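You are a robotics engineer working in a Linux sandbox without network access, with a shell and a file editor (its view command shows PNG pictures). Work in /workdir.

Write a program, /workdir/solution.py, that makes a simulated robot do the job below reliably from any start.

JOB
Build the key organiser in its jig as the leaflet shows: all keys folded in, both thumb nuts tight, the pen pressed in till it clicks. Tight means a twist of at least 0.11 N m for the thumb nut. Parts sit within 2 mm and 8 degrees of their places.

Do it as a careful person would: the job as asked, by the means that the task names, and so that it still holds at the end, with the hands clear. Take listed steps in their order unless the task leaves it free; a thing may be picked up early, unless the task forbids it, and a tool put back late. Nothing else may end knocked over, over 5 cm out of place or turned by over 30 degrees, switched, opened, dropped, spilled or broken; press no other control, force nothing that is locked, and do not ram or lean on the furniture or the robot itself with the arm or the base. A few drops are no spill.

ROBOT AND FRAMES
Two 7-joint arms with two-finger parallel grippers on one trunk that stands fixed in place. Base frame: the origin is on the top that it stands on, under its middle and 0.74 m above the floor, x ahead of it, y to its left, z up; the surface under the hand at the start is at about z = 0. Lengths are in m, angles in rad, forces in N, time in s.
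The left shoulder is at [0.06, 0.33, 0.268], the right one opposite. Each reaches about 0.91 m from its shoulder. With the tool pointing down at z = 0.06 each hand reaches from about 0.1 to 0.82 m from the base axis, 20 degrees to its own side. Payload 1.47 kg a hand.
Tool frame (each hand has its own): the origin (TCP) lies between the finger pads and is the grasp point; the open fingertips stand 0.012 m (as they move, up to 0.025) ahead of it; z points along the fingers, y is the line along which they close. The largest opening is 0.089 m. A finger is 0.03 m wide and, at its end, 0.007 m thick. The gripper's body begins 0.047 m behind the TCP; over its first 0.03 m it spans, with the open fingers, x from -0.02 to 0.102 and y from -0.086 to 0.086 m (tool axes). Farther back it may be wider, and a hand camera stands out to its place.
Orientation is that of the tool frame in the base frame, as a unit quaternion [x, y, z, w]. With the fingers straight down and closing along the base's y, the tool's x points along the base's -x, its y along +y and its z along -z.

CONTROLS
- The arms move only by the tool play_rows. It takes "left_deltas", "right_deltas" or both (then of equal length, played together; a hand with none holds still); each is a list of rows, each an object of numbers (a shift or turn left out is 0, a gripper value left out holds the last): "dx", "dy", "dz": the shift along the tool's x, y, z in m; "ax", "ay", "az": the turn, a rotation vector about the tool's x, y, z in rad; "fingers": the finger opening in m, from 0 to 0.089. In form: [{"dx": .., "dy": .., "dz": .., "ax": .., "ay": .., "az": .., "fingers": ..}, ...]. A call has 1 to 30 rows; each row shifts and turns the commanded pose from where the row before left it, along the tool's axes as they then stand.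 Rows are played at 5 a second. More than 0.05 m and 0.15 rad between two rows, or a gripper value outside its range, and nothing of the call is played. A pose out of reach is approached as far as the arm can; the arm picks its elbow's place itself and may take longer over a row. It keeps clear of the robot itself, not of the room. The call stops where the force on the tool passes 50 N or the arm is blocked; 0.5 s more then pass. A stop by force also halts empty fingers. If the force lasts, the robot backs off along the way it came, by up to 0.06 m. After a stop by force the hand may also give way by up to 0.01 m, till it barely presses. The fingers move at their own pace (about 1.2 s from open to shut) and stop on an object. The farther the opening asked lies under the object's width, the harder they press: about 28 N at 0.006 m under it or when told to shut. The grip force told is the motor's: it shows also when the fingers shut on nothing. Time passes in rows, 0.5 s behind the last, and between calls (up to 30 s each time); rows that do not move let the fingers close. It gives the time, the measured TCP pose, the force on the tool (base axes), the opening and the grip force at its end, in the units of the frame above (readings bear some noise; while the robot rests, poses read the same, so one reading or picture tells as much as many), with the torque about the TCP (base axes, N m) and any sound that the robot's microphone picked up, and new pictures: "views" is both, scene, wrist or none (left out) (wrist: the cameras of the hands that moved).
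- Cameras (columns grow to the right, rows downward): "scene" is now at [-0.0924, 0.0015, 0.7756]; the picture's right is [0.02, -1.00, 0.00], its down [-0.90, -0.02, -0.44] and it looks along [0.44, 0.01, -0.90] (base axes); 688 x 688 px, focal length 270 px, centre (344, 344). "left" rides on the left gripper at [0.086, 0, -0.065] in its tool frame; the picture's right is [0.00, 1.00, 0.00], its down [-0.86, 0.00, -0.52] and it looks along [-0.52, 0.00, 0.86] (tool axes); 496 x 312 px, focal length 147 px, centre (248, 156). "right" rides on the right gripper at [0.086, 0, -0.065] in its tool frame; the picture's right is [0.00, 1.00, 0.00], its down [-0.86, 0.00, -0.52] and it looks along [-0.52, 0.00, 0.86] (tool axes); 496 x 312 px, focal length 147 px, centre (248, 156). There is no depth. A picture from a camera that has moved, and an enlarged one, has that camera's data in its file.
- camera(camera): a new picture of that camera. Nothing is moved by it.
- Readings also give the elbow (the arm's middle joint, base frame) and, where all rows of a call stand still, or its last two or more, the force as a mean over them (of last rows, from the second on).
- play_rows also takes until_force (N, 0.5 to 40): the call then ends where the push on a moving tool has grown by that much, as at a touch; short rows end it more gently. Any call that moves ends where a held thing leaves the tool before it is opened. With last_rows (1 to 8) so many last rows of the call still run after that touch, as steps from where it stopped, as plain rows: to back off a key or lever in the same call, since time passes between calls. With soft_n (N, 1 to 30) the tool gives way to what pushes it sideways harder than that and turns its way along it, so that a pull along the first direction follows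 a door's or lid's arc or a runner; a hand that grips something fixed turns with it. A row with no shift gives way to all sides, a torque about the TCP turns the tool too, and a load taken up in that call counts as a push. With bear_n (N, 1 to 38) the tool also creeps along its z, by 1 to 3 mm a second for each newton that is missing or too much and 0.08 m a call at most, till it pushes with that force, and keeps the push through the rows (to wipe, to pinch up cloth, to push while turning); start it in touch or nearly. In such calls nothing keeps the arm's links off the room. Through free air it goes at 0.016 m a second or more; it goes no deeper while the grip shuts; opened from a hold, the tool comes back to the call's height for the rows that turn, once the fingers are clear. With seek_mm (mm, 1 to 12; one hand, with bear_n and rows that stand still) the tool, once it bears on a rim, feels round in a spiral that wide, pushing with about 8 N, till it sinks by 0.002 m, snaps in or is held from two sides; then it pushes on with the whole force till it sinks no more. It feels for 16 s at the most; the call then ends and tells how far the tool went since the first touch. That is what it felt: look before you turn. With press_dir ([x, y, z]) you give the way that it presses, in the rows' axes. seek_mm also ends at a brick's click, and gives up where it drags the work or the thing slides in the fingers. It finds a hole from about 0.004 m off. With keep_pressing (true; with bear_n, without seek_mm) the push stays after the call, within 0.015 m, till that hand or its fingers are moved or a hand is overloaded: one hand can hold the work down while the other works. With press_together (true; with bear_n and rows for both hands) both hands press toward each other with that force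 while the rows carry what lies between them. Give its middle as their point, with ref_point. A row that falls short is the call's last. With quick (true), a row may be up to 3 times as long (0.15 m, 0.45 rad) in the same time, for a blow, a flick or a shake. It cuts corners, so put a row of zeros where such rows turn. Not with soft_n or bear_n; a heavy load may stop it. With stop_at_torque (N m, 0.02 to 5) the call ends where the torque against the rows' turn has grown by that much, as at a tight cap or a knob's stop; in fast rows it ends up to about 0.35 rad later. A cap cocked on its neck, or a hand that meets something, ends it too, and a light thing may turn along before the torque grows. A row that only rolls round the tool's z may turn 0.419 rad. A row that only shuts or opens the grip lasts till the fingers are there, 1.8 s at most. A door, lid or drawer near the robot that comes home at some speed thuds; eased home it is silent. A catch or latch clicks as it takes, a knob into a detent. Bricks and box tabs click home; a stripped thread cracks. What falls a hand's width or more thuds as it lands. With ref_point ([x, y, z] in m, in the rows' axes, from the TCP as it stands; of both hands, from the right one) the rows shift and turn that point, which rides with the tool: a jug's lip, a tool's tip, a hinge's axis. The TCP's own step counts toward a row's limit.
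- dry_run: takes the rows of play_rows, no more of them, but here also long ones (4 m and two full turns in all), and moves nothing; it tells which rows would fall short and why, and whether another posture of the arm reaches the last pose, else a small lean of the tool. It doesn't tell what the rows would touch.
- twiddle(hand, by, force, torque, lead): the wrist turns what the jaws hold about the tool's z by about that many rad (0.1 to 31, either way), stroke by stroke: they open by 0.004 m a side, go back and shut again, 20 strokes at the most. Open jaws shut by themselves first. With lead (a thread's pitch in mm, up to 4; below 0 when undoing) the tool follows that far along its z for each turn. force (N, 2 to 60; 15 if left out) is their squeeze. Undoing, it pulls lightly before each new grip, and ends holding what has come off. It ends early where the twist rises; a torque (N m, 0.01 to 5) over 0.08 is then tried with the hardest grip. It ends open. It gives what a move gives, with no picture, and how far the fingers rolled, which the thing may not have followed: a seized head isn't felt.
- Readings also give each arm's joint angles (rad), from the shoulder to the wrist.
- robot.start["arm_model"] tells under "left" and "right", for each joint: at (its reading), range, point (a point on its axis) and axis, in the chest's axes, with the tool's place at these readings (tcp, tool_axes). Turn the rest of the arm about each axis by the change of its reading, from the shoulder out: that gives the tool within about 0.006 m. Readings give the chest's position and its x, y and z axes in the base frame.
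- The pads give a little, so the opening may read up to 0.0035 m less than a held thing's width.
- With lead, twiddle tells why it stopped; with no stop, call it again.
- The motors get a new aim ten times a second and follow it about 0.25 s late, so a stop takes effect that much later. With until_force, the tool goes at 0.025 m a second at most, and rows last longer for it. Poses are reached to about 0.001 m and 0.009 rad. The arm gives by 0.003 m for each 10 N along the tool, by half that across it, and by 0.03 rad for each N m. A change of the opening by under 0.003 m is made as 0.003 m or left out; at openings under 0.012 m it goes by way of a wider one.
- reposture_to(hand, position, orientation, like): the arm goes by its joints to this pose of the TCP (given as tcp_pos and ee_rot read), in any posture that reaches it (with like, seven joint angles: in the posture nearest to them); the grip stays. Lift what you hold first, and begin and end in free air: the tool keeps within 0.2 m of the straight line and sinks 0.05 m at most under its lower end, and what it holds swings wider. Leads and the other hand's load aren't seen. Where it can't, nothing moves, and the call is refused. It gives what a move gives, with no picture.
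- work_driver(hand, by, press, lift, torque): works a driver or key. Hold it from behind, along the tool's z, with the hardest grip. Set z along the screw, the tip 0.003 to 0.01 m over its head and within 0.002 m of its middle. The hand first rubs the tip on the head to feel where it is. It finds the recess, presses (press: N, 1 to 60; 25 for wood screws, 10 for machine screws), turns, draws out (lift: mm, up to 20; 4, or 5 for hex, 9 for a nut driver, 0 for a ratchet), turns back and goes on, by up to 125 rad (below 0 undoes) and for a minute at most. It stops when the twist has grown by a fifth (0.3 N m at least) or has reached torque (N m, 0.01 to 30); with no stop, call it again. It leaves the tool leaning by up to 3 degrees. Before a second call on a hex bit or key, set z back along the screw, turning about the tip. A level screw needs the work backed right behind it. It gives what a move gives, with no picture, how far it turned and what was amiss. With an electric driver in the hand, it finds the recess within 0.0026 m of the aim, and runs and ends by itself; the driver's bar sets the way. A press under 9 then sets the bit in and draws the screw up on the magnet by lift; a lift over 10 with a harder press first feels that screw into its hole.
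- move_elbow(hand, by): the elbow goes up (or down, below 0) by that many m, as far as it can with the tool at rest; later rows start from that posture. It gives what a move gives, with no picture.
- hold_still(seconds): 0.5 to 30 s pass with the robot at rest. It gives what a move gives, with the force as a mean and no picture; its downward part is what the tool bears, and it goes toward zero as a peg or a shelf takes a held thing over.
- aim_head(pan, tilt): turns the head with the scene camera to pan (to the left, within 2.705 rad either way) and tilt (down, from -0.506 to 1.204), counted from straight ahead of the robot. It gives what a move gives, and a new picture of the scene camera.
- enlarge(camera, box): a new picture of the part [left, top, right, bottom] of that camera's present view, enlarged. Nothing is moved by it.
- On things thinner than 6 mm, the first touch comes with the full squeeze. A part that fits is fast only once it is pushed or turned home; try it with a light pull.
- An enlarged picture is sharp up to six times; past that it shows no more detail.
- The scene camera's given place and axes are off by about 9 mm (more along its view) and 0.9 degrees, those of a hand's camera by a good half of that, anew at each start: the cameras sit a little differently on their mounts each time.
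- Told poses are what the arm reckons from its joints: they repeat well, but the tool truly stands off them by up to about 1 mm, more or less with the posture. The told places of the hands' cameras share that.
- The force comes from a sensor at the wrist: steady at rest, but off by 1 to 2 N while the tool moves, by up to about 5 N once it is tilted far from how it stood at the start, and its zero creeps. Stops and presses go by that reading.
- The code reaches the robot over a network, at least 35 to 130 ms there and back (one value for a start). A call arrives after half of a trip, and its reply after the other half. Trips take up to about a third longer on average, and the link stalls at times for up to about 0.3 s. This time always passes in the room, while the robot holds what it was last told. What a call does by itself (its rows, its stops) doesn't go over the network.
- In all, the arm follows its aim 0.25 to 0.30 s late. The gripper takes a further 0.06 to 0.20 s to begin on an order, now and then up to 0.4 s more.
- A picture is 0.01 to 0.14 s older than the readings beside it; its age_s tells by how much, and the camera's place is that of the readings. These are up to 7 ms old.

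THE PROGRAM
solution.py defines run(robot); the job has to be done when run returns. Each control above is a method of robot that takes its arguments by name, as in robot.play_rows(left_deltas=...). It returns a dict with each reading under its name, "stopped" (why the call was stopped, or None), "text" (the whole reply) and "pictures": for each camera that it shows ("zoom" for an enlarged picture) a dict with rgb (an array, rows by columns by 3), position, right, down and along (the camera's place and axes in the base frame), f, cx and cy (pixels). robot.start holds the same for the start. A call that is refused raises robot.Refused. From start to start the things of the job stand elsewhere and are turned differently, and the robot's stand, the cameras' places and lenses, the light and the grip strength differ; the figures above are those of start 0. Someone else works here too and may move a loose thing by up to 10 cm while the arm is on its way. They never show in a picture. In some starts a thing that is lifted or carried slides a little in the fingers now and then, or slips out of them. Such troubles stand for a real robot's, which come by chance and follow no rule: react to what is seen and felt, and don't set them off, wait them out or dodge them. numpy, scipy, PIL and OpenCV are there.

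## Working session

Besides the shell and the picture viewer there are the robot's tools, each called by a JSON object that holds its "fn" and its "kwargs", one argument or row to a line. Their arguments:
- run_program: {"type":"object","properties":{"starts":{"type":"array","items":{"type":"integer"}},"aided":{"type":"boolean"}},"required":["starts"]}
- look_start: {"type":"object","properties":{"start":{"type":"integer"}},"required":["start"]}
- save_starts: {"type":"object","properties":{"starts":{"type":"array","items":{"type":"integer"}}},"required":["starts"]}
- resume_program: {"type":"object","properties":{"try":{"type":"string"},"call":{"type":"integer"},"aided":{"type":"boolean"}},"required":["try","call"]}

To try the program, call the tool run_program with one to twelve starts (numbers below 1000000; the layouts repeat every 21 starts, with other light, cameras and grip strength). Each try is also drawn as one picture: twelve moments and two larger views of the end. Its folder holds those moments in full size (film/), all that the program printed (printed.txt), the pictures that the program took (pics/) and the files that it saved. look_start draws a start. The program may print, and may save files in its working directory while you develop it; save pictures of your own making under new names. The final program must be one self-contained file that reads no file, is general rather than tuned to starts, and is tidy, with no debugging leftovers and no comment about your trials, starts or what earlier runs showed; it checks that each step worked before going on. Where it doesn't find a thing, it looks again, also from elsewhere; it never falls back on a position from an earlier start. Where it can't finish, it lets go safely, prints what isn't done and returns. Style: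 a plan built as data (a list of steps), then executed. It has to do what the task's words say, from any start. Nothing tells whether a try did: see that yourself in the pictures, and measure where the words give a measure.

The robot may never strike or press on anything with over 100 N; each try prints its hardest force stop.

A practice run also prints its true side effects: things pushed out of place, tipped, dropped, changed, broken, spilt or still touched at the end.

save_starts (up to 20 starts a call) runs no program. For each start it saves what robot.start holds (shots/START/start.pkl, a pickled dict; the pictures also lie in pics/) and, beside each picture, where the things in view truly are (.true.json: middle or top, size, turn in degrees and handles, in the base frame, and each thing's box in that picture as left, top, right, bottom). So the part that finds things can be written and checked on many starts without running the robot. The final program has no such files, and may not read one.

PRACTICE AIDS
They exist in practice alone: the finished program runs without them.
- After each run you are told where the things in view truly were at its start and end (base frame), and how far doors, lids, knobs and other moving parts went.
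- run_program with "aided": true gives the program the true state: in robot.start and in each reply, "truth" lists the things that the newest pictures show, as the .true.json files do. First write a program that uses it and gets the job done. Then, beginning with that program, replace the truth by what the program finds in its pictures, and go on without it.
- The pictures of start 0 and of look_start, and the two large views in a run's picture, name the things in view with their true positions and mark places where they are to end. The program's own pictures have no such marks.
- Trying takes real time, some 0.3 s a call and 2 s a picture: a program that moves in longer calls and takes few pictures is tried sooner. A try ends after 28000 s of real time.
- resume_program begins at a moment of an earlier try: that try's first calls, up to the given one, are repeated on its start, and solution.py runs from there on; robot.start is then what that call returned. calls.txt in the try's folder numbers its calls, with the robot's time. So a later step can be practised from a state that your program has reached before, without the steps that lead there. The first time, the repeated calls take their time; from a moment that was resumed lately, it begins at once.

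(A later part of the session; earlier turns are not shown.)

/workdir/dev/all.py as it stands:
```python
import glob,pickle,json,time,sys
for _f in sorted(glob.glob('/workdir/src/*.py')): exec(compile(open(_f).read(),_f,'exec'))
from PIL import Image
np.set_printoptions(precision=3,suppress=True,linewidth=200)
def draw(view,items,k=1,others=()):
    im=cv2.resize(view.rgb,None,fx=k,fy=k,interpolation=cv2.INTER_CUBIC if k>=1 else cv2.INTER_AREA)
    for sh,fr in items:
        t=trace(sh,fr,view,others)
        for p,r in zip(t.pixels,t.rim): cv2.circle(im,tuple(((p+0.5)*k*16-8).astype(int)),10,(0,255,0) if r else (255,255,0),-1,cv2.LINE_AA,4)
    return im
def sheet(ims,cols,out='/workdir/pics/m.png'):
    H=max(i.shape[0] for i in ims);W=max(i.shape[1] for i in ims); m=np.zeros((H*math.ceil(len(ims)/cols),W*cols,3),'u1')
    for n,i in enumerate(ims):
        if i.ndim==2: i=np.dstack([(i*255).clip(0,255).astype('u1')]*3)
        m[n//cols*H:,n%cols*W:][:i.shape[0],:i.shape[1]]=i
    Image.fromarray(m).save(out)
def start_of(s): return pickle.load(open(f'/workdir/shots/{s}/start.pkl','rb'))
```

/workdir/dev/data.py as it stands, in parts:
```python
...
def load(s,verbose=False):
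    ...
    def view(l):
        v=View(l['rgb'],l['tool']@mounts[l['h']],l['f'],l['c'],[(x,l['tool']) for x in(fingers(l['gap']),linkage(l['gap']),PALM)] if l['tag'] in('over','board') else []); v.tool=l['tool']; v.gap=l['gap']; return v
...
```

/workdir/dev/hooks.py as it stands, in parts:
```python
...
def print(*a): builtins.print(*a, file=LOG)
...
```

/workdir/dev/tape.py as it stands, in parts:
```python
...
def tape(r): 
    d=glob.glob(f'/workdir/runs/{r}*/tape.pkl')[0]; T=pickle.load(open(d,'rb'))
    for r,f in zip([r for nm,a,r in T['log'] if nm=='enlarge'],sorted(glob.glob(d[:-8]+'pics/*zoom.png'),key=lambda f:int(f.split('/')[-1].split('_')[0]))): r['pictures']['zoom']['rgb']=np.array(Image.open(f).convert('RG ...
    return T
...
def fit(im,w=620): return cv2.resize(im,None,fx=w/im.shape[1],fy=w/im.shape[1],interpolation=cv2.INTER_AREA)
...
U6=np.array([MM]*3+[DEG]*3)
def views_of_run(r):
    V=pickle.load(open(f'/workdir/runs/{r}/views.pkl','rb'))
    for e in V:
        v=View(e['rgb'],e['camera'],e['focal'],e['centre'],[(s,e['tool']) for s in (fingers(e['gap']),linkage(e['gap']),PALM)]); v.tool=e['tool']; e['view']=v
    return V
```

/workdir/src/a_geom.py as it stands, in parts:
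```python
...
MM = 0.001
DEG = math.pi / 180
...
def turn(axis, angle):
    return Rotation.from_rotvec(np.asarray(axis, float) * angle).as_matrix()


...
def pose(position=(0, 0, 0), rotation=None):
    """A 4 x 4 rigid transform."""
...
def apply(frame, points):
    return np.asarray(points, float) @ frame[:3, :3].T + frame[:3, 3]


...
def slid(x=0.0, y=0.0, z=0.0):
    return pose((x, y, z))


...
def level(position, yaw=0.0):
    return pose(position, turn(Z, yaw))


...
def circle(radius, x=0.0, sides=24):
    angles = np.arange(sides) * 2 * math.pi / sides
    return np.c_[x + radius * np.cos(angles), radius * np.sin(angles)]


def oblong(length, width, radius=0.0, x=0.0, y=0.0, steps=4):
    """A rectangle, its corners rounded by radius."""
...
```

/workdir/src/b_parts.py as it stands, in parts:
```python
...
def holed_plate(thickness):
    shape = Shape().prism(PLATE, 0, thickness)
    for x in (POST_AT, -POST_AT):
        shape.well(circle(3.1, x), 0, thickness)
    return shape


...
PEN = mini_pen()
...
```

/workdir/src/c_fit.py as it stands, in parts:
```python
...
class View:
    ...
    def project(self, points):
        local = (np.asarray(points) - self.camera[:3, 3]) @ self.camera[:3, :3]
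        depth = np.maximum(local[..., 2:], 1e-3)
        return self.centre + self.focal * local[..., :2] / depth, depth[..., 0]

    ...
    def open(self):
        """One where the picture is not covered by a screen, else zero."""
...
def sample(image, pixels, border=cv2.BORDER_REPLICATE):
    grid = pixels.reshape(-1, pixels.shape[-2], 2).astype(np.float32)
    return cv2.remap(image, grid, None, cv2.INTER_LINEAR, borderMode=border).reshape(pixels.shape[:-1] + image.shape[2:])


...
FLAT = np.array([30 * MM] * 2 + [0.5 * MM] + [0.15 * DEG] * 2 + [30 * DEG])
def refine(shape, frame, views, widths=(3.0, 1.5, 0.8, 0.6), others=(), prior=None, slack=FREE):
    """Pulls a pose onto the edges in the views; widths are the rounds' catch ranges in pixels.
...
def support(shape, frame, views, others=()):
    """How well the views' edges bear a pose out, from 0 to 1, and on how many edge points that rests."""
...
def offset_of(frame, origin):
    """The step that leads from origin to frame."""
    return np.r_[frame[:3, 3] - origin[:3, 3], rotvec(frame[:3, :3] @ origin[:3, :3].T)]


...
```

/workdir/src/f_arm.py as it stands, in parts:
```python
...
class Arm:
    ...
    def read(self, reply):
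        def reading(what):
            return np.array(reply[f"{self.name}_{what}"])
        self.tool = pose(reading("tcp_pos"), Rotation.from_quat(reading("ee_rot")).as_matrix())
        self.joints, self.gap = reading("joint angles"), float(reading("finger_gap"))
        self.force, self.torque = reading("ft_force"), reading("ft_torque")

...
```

```bash
cd /workdir; export OMP_NUM_THREADS=1; cat > /tmp/a.py <<'E'
exec(open('/workdir/dev/tape.py').read())
ims=[]
for r,lo in (('019_start5',340),('019_start18',305)):
    V=views_of_run(r)
    for e in V:
        if e['call']>lo: print(r,e['call'],e['why'],e['arm'],e['rgb'].shape,round(e['focal']))
    for e in V:
        if e['call']>lo and e['why'] in('confirm','hand_over'): ims.append(fit(e['rgb'],700))
sheet(ims,2)
E
python3 /tmp/a.py; python3 - <<'E'
import json,glob
for s in (0,5,18):
    for f in sorted(glob.glob(f'/workdir/shots/{s}/pics/*true.json'))[:3]:
        T=json.load(open(f))
        T=T if isinstance(T,list) else T.get('things',T)
        for t in T:
            if 'pen' in t['name']: print(s,f[-20:],t)
E
```

```text
019_start5 343 confirm right (312, 496, 3) 588
019_start5 352 views_of right (624, 496, 3) 392
019_start5 355 views_of right (624, 496, 3) 392
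019_start5 358 views_of right (624, 496, 3) 392
019_start5 361 views_of right (624, 496, 3) 392
019_start5 364 views_of right (624, 496, 3) 392
019_start5 367 views_of right (624, 496, 3) 392
019_start5 370 views_of right (624, 496, 3) 392
019_start5 373 views_of right (624, 496, 3) 392
019_start5 377 confirm right (312, 496, 3) 588
019_start5 380 views_of right (624, 496, 3) 392
019_start5 383 views_of right (624, 496, 3) 392
019_start5 389 confirm left (312, 496, 3) 588
019_start18 308 confirm right (312, 496, 3) 588
019_start18 312 views_of left (624, 496, 3) 392
019_start18 315 views_of left (624, 496, 3) 392
019_start18 319 confirm left (312, 496, 3) 588
019_start18 328 hand_over right (312, 496, 3) 588
019_start18 340 present right (936, 496, 3) 588
019_start18 347 inspect right (624, 496, 3) 588
0 s/000_left.true.json {'name': 'pen scale', 'centre': [0.38, -0.21, 0.02], 'size': [0.12, 0.026, 0.008], 'yaw': -90.0, 'tilt': 0, 'foot_top_z': [0.016, 0.024], 'box': [37, 106, 87, 117]}
0 s/000_left.true.json {'name': 'mini pen', 'centre': [0.33, -0.209, 0.015], 'size': [0.062, 0.006, 0.013], 'yaw': -90.0, 'tilt': 0, 'foot_top_z': [0.008, 0.021], 'box': [40, 89, 67, 92]}
0 /000_right.true.json {'name': 'pen scale', 'centre': [0.38, -0.21, 0.02], 'size': [0.12, 0.026, 0.008], 'yaw': -90.0, 'tilt': 0, 'foot_top_z': [0.016, 0.024], 'box': [130, 33, 191, 50]}
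0 /000_right.true.json {'name': 'mini pen', 'centre': [0.33, -0.209, 0.015], 'size': [0.062, 0.006, 0.013], 'yaw': -90.0, 'tilt': 0, 'foot_top_z': [0.008, 0.021], 'box': [138, 5, 173, 11]}
0 /000_scene.true.json {'name': 'pen scale', 'centre': [0.38, -0.21, 0.02], 'size': [0.12, 0.026, 0.008], 'yaw': -90.0, 'tilt': 0, 'foot_top_z': [0.016, 0.024], 'box': [395, 314, 432, 323]}
0 /000_scene.true.json {'name': 'mini pen', 'centre': [0.33, -0.209, 0.015], 'size': [0.062, 0.006, 0.013], 'yaw': -90.0, 'tilt': 0, 'foot_top_z': [0.008, 0.021], 'box': [404, 331, 424, 335]}
5 s/000_left.true.json {'name': 'pen scale', 'centre': [0.33, -0.36, 0.02], 'size': [0.12, 0.026, 0.008], 'yaw': -90.0, 'tilt': 0, 'foot_top_z': [0.016, 0.024], 'box': [3, 70, 73, 86]}
5 s/000_left.true.json {'name': 'mini pen', 'centre': [0.28, -0.359, 0.015], 'size': [0.062, 0.006, 0.013], 'yaw': -90.0, 'tilt': 0, 'foot_top_z': [0.008, 0.021], 'box': [7, 45, 44, 50]}
5 /000_right.true.json {'name': 'pen scale', 'centre': [0.33, -0.36, 0.02], 'size': [0.12, 0.026, 0.008], 'yaw': -90.0, 'tilt': 0, 'foot_top_z': [0.016, 0.024], 'box': [350, 137, 401, 148]}
5 /000_right.true.json {'name': 'mini pen', 'centre': [0.28, -0.359, 0.015], 'size': [0.062, 0.006, 0.013], 'yaw': -90.0, 'tilt': 0, 'foot_top_z': [0.008, 0.021], 'box': [369, 121, 397, 125]}
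5 /000_scene.true.json {'name': 'pen scale', 'centre': [0.33, -0.36, 0.02], 'size': [0.12, 0.026, 0.008], 'yaw': -90.0, 'tilt': 0, 'foot_top_z': [0.016, 0.024], 'box': [414, 291, 455, 305]}
5 /000_scene.true.json {'name': 'mini pen', 'centre': [0.28, -0.359, 0.015], 'size': [0.062, 0.006, 0.013], 'yaw': -90.0, 'tilt': 0, 'foot_top_z': [0.008, 0.021], 'box': [427, 312, 447, 318]}
18 s/000_left.true.json {'name': 'pen scale', 'centre': [0.43, -0.16, 0.02], 'size': [0.12, 0.026, 0.008], 'yaw': -90.0, 'tilt': 0, 'foot_top_z': [0.016, 0.024], 'box': [0, 108, 5, 118]}
18 s/000_left.true.json {'name': 'mini pen', 'centre': [0.237, -0.096, 0.003], 'size': [0.062, 0.006, 0.013], 'yaw': 83.0, 'tilt': 90, 'foot_top_z': [0.0, 0.006]}
18 /000_right.true.json {'name': 'pen scale', 'centre': [0.43, -0.16, 0.02], 'size': [0.12, 0.026, 0.008], 'yaw': -90.0, 'tilt': 0, 'foot_top_z': [0.016, 0.024], 'box': [178, 85, 229, 97]}
18 /000_right.true.json {'name': 'mini pen', 'centre': [0.237, -0.096, 0.003], 'size': [0.062, 0.006, 0.013], 'yaw': 83.0, 'tilt': 90, 'foot_top_z': [0.0, 0.006]}
18 /000_scene.true.json {'name': 'pen scale', 'centre': [0.43, -0.16, 0.02], 'size': [0.12, 0.026, 0.008], 'yaw': -90.0, 'tilt': 0, 'foot_top_z': [0.016, 0.024], 'box': [385, 271, 422, 280]}
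18 /000_scene.true.json {'name': 'mini pen', 'centre': [0.237, -0.096, 0.003], 'size': [0.062, 0.006, 0.013], 'yaw': 83.0, 'tilt': 90, 'foot_top_z': [0.0, 0.006], 'box': [372, 328, 394, 334]}
```

View /workdir/pics/m.png

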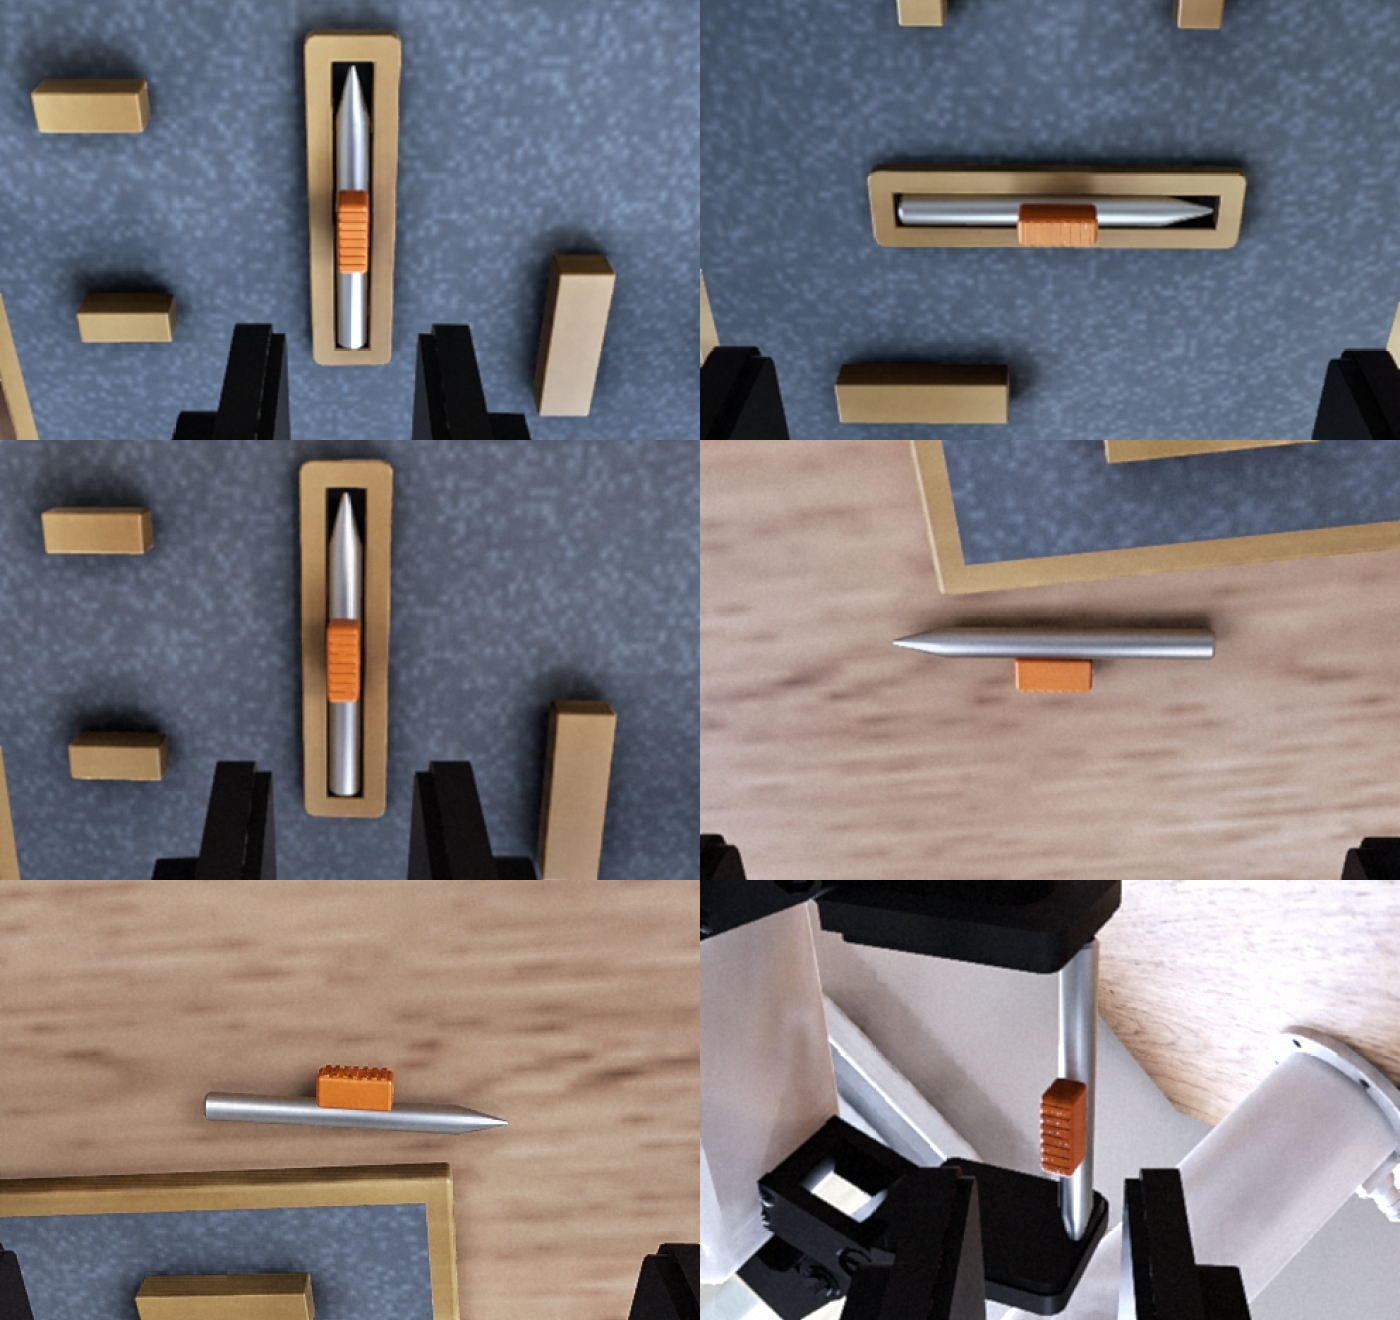

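```bash
cd /workdir; export OMP_NUM_THREADS=1; cat > /tmp/a.py <<'E'
exec(open('/workdir/dev/tape.py').read())
V={e['call']:e for e in views_of_run('019_start18')}; W={e['call']:e for e in views_of_run('019_start5')}
ims=[]
def crop(im,view,fr,k,sh=PEN,m=25):
    p=view.project(apply(fr,sh.points))[0]*k; a=(p.min(0)-m).clip(0).astype(int); b=(p.max(0)+m).astype(int)
    o=im[a[1]:b[1],a[0]:b[0]]
    return np.ascontiguousarray(np.rot90(o)) if o.shape[0]>o.shape[1] else o
vs=[V[c]['view'] for c in (308,319)]
best=None
for yaw in (83,263):
  for roll in (90,-90):
    f=pose((.237,-.096,.003),turn(Z,yaw*DEG)@turn(X,roll*DEG))@slid(z=-3.5*MM)
    f=refine(PEN,f,vs,(8,5,3,2,1,.6),slack=FLAT); s=support(PEN,f,vs)[0]
    if best is None or s>best[0]: best=s,f
f=best[1]; print(best[0],apply(f,PEN.middle))
for v in vs:
    g=refine(PEN,f,[v],(3,2,1,.6),slack=FLAT); print(offset_of(g,f)/U6,support(PEN,g,[v]))
    ims.append(crop(draw(v,[(PEN,g)],3),v,g,3))
for c in (343,377,389):
    v=W[c]['view']; 
    L=[]
    for yaw in (90,270):
        g=pose((.28,-.359,.011),turn(Z,yaw*DEG)); g=refine(PEN,g,[v],(4,3,2,1,.6),slack=FLAT); L.append((support(PEN,g,[v])[0],g))
    s,g=max(L,key=lambda x:x[0]); print(c,s,g[:3,3]); ims.append(crop(draw(v,[(PEN,g)],3),v,g,3,m=50))
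sheet(ims,1)
E
python3 /tmp/a.py
```

```text
0.5362377626943129 [ 0.237 -0.095  0.003]
[-0.058  0.107 -0.422 -0.003 -0.009  0.691] (np.float64(0.5127631779369314), 153)
[ 0.164 -0.116 -0.324 -0.013 -0.01  -0.164] (np.float64(0.6105049526268647), 176)
343 0.56643968629251 [ 0.279 -0.361  0.012]
377 0.527302520416592 [ 0.279 -0.36   0.01 ]
389 0.5392174663105871 [ 0.28  -0.36   0.012]
```

View /workdir/pics/m.png

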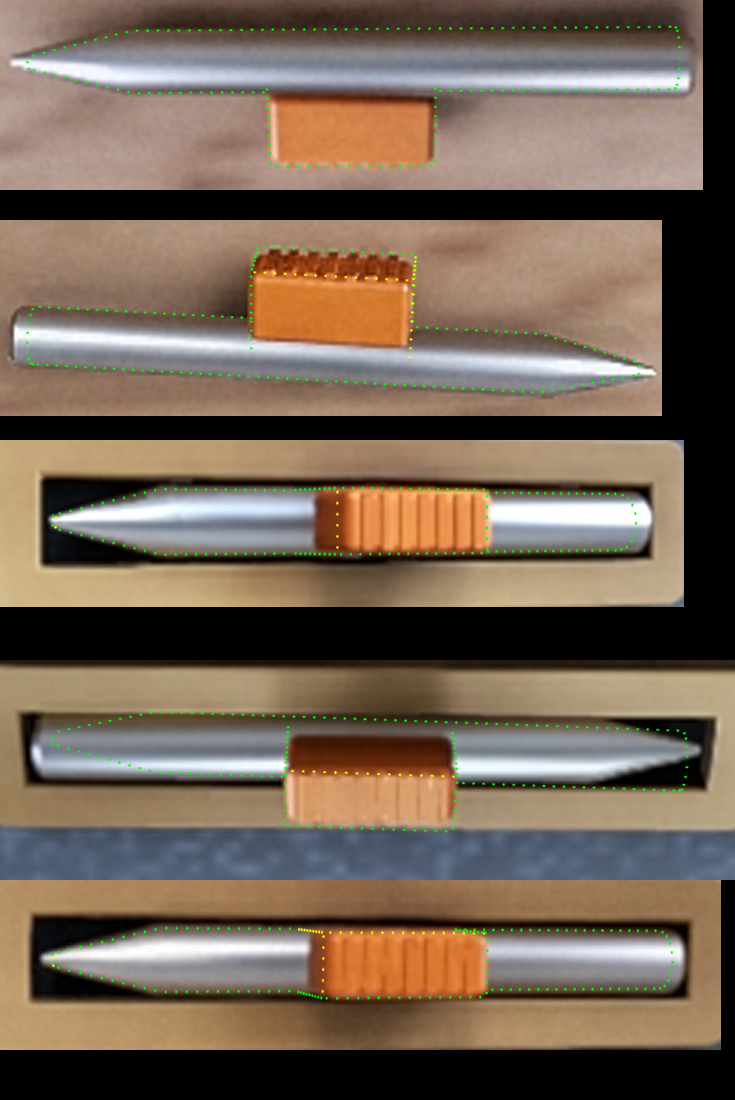

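```bash
cd /workdir; export OMP_NUM_THREADS=1; cat > /tmp/a.py <<'E'
import json,glob
for s in range(20):
    seen={}
    for f in sorted(glob.glob(f'/workdir/shots/{s}/pics/*true.json')):
        T=json.load(open(f)); T=T if isinstance(T,list) else T.get('things',T)
        for t in T: seen[t['name'],tuple(t['centre'])]=t
    print(s,[(t['name'][:9],t['tilt']) for t in seen.values() if t.get('tilt',0)>3 and 'leaflet' not in t['name']], len(seen))
E
python3 /tmp/a.py; ls runs/009_start2 runs/019_start5; cat dev/m3.py | head -50
```

```text
0 [('post scal', 18), ('thumb nut', 21), ('thumb nut', 52)] 16
1 [('post scal', 13), ('mini pen', 90)] 14
2 [('post scal', 33), ('brass doo', 34), ('thumb nut', 19), ('thumb nut', 21), ('mini pen', 90)] 15
3 [('post scal', 26), ('brass doo', 27), ('thumb nut', 90)] 13
4 [('post scal', 11), ('thumb nut', 21), ('mini pen', 90)] 16
5 [('post scal', 21), ('spacer ri', 48), ('thumb nut', 23)] 16
6 [('post scal', 19), ('mini pen', 90)] 15
7 [('post scal', 12), ('liner pla', 15)] 15
8 [('post scal', 29), ('thumb nut', 90)] 16
9 [('post scal', 17), ('brass doo', 8), ('mini pen', 49)] 16
10 [('post scal', 22), ('brass doo', 15), ('mini pen', 90)] 16
11 [('post scal', 16), ('brass doo', 14), ('thumb nut', 21), ('mini pen', 124)] 16
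12 [('thumb nut', 21), ('mini pen', 90)] 16
13 [('post scal', 7), ('thumb nut', 90), ('mini pen', 90)] 16
14 [('mini pen', 177)] 16
15 [('post scal', 10), ('liner pla', 10), ('thumb nut', 21)] 16
16 [('post scal', 8), ('liner pla', 8), ('thumb nut', 52), ('mini pen', 90)] 16
17 [('thumb nut', 50)] 16
18 [('post scal', 7), ('thumb nut', 21), ('mini pen', 90)] 16
19 [('post scal', 12), ('thumb nut', 20), ('mini pen', 61)] 16
runs/009_start2:
calls.txt
film
film.png
log.pkl
pics
printed.txt
solution.py

runs/019_start5:
calls.txt
film
film.png
log.txt
pics
printed.txt
solution.py
tape.pkl
views.pkl
exec(open('/workdir/dev/meas.py').read())
def ortho(v,x0,x1,y0,y1,z,ppm,grid):
    ys=np.arange(y1,y0,-1/ppm/1000); xs=np.arange(x1,x0,-1/ppm/1000)
    Yg,Xg=np.meshgrid(ys,xs); px=v.project(np.dstack([Xg,Yg,0*Xg+z]))[0].astype('f4')
    im=cv2.remap(v.rgb,px,None,cv2.INTER_LINEAR)
    for gx in np.arange(math.ceil(x0/grid)*grid,x1,grid):
        for gy in np.arange(math.ceil(y0/grid)*grid,y1,grid): cv2.circle(im,(round((y1-gy)*ppm*1000),round((x1-gx)*ppm*1000)),2 if abs(gx)<1e-6 or abs(gy)<1e-6 else 1,(0,255,0),-1)
    return im
def sv(p): return View(p['rgb'],pose(p['position'],np.c_[p['right'],p['down'],p['along']]),p['f'],(p['cx'],p['cy']))
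if __name__=='__main__':
    ims=[ortho(sv(pickle.load(open(f'/workdir/shots/{s}/start.pkl','rb'))['pictures']['scene']),-0.2,0.9,-0.8,1.0,0,0.28,0.1) for s in (0,11,5,17,16,10)]
    Image.fromarray(np.vstack([np.hstack(ims[:3]),np.hstack(ims[3:])])).save('/workdir/pics/m.png')
```

```bash
cd /workdir; export OMP_NUM_THREADS=1; dev/lg 019_start5 all | grep -n -i -E "pen sca" ; dev/lg 019_start18 all | grep -n -i -E "pen sca"; cat > /tmp/a.py <<'E'
exec(open('/workdir/dev/tape.py').read())
ims=[]
for r in ('019_start5','019_start18'):
    V=views_of_run(r)
    for e in V:
        n=len(e['built'])
        if n==8 or (n==9 and e['why']=='inspect'): print(r,e['call'],e['why'],e['arm'],e['rgb'].shape); ims.append(fit(e['rgb'],460))
sheet(ims,4)
E
python3 /tmp/a.py
```

```text
4: #24 stock ['steel k 2.43 [185, -332, 19] t0', 'steel k 2.39 [229, -332, 19] t0', 'pen sca 2.36 [329, -359, 19] t0', 'thumb n 2.35 [146, -382, 11] t22', 'thumb n 2.21 [260, -437, 14] t0', 'pen 2.00 [280, -359, 
83: #222 confirm right pen sca 2.38 [330, -359, 19] t180 3
85: #226 confirm right pen sca 2.41 [330, -360, 19] t180 3
96:done: put the pen scale on the posts, slot up
4: #25 stock ['steel k 2.45 [329, -133, 19] t0', 'steel k 2.44 [284, -133, 19] t0', 'pen sca 2.37 [429, -160, 19] t0', 'thumb n 2.24 [329, -254, 11] t22', 'thumb n 1.97 [280, -184, 14] t0', 'pen 1.85 [237, -95, 3
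80: #215 confirm right pen sca 2.43 [430, -160, 20] t180 1
82: #219 confirm right pen sca 2.34 [430, -160, 20] t0 2
84: #223 confirm right pen sca 2.42 [430, -160, 20] t180 1
86: #227 confirm right pen sca 2.32 [430, -160, 20] t0 2
87:the pen scale looks different each time
89: #231 confirm right pen sca 2.37 [430, -160, 20] t0 3
96:done: put the pen scale on the posts, slot up
019_start5 216 inspect right (624, 496, 3)
019_start5 222 confirm right (624, 496, 3)
019_start5 226 confirm right (624, 496, 3)
019_start5 238 hand_over left (936, 496, 3)
019_start5 255 present left (936, 992, 3)
019_start5 262 inspect left (936, 496, 3)
019_start5 266 inspect right (624, 496, 3)
019_start18 210 inspect right (936, 992, 3)
019_start18 215 confirm right (624, 496, 3)
019_start18 219 confirm right (624, 496, 3)
019_start18 223 confirm right (624, 496, 3)
019_start18 227 confirm right (624, 496, 3)
019_start18 231 confirm right (624, 496, 3)
019_start18 246 present right (1248, 992, 3)
019_start18 252 inspect right (624, 496, 3)
```

View /workdir/pics/m.png

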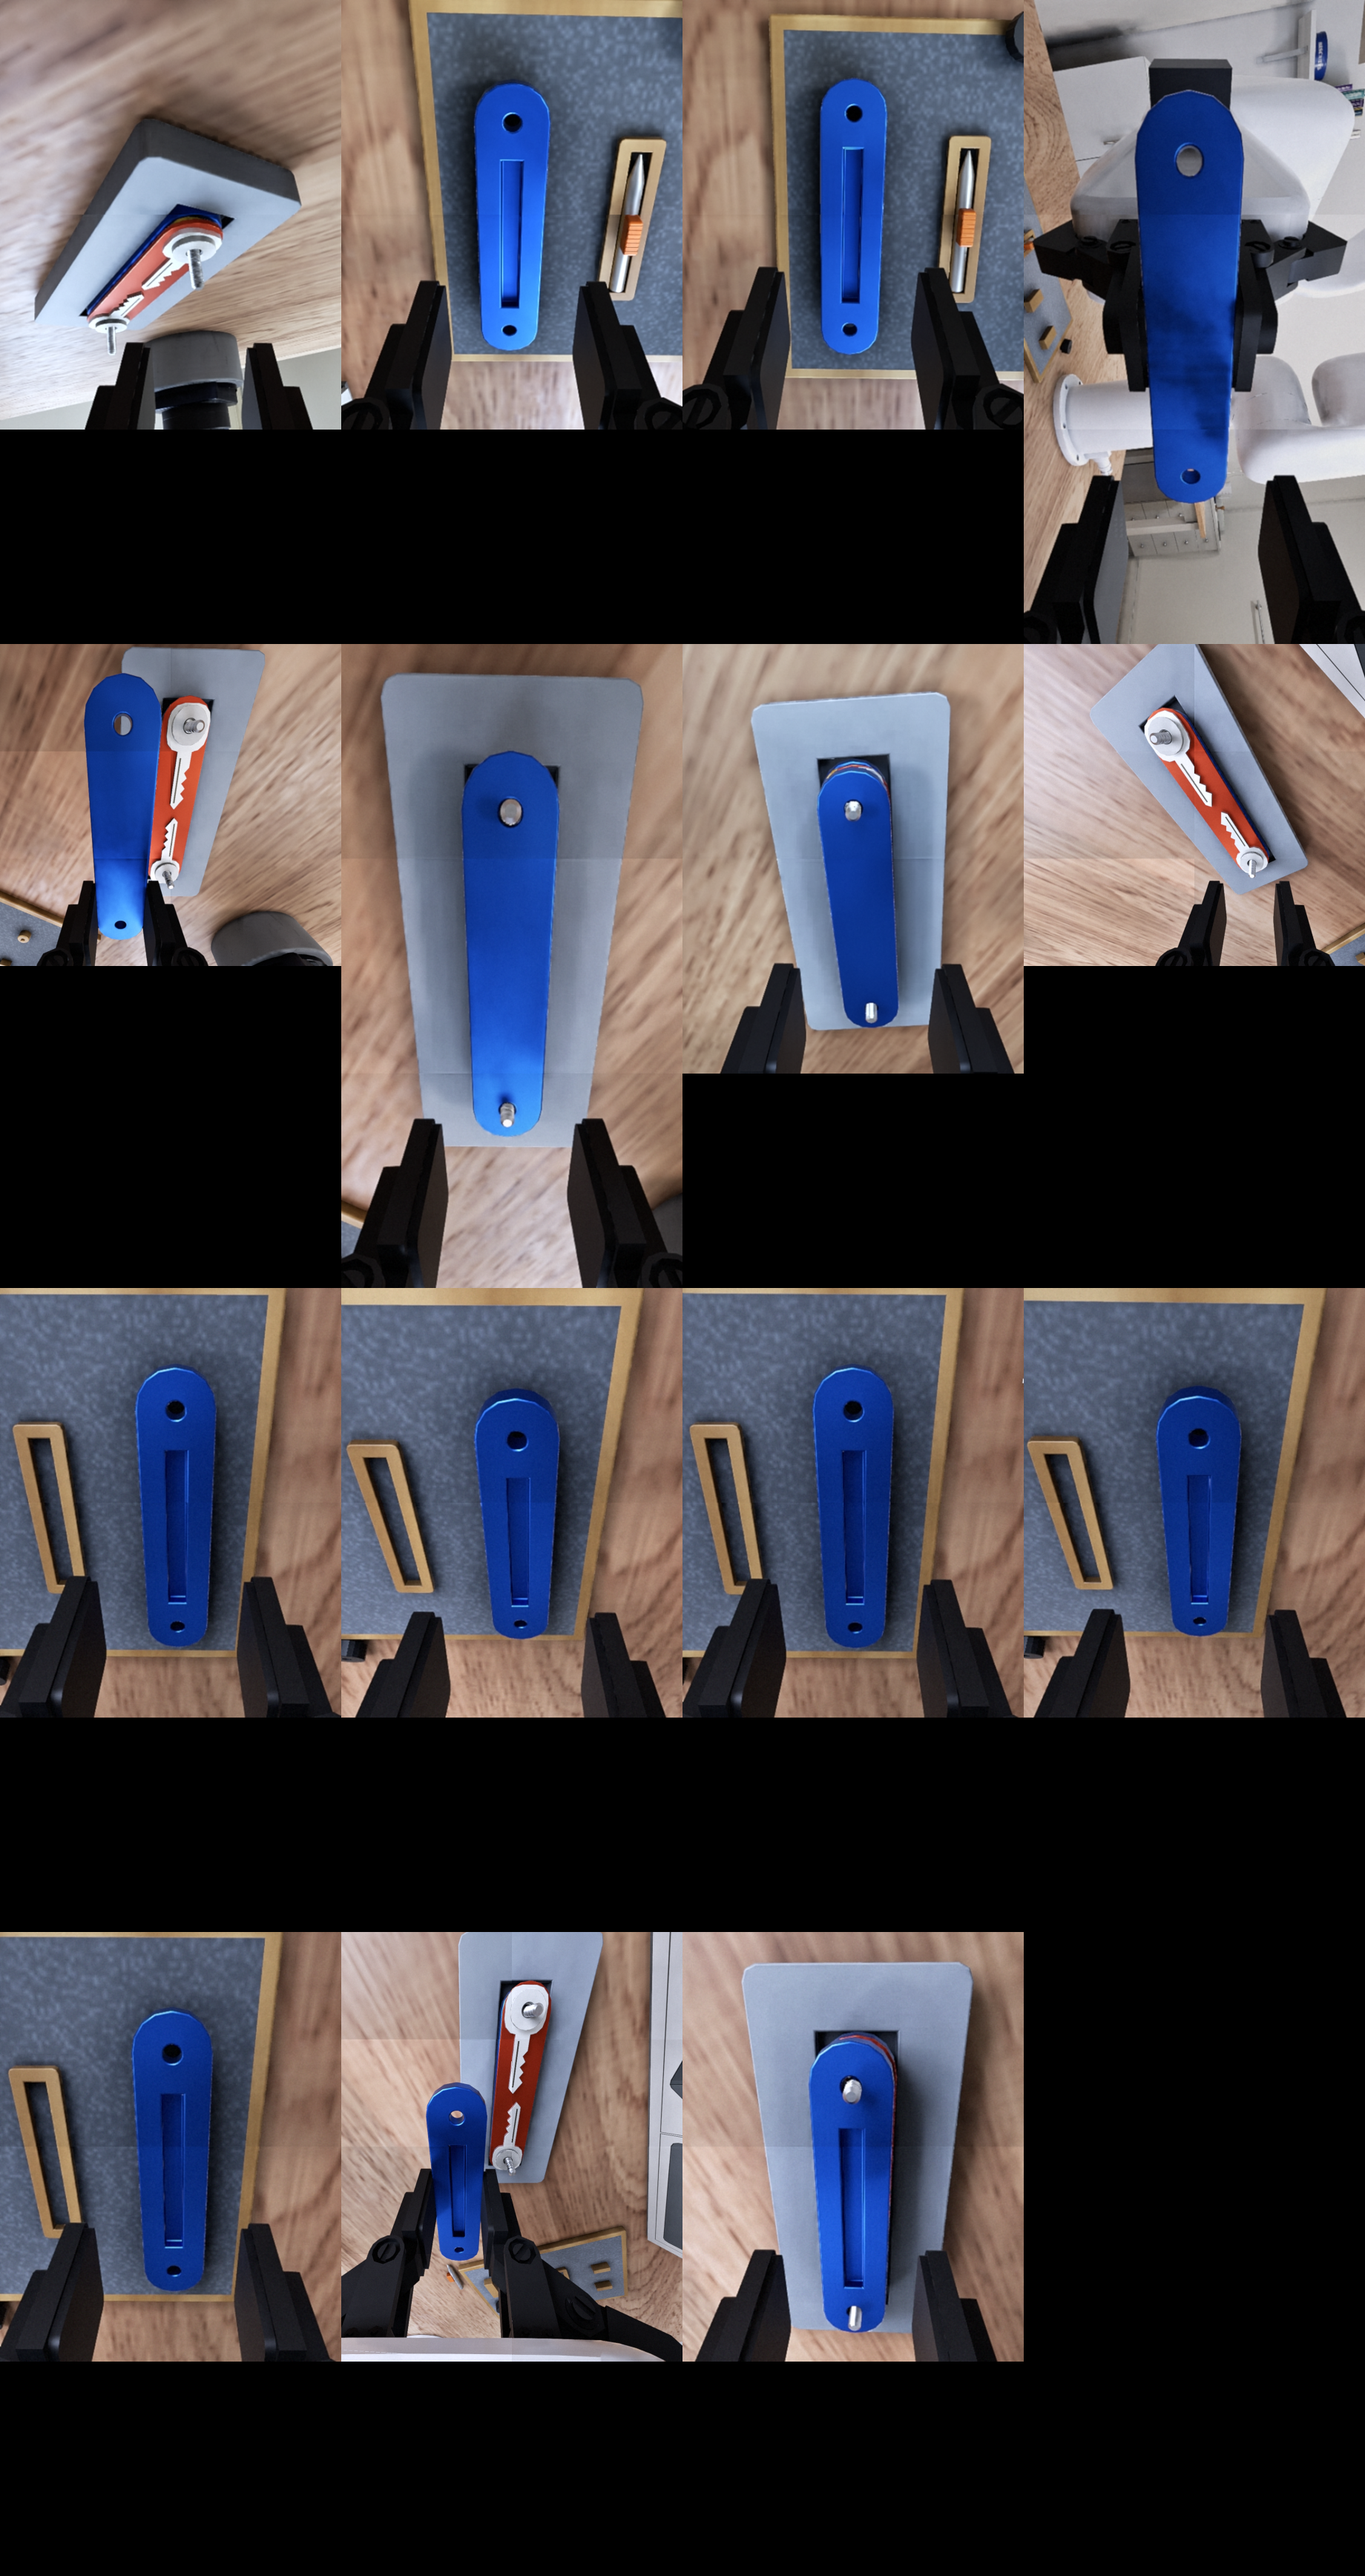

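```bash
cd /workdir; export OMP_NUM_THREADS=1; cat > /tmp/a.py <<'E'
exec(open('/workdir/dev/tape.py').read())
V={e['call']:e for e in views_of_run('019_start18')}; W={e['call']:e for e in views_of_run('019_start5')}
ims=[]
def crop(im,view,fr,k,sh=PEN,m=25):
    p=view.project(apply(fr,sh.points))[0]*k; a=(p.min(0)-m).clip(0).astype(int); b=(p.max(0)+m).astype(int)
    o=im[a[1]:b[1],a[0]:b[0]]
    return np.ascontiguousarray(np.rot90(o)) if o.shape[0]>o.shape[1] else o
PL=holed_plate(8)
for e,f in [(V[215],level((.43,-.16,.016),90*DEG)),(V[219],level((.43,-.16,.016),90*DEG)),(W[222],level((.33,-.36,.016),90*DEG)),(V[252],V[252]['jig']@slid(z=29.6*MM))]:
    v=e['view']; g=refine(PL,f,[v],(6,4,3,2,1,.6),slack=FLAT); print(offset_of(g,f)/U6,support(PL,g,[v]))
    # rectified top face
    xs=np.arange(-62,62,.1)*MM; ys=np.arange(-15,15,.1)*MM
    P=np.dstack([*np.meshgrid(xs,ys),np.full((len(ys),len(xs)),8*MM)])
    im=sample(v.rgb,v.project(apply(g,P))[0]); im=(im*1.5).clip(0,255).astype('u1')
    for x,y in oblong(67,7.5): cv2.circle(im,(int(620+x*10),int(150+y*10)),2,(0,255,0),-1)
    for x in (-47,47): cv2.circle(im,(620+x*10,150),31,(0,255,0),1)
    ims.append(im)
sheet(ims,1)
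E
python3 /tmp/a.py
```

```text
[-0.078 -0.285 -0.457  0.066  0.006  0.155] (np.float64(0.7801736521739625), 190)
[ 0.008 -0.804 -0.167  0.153  0.032  0.098] (np.float64(0.7359092145518135), 192)
[-0.249  0.495 -0.789  0.01   0.009  0.463] (np.float64(0.7430880362062335), 190)
[ 0.143  0.85  -0.099  0.086  0.015 -0.443] (np.float64(0.6567805806626482), 191)
```

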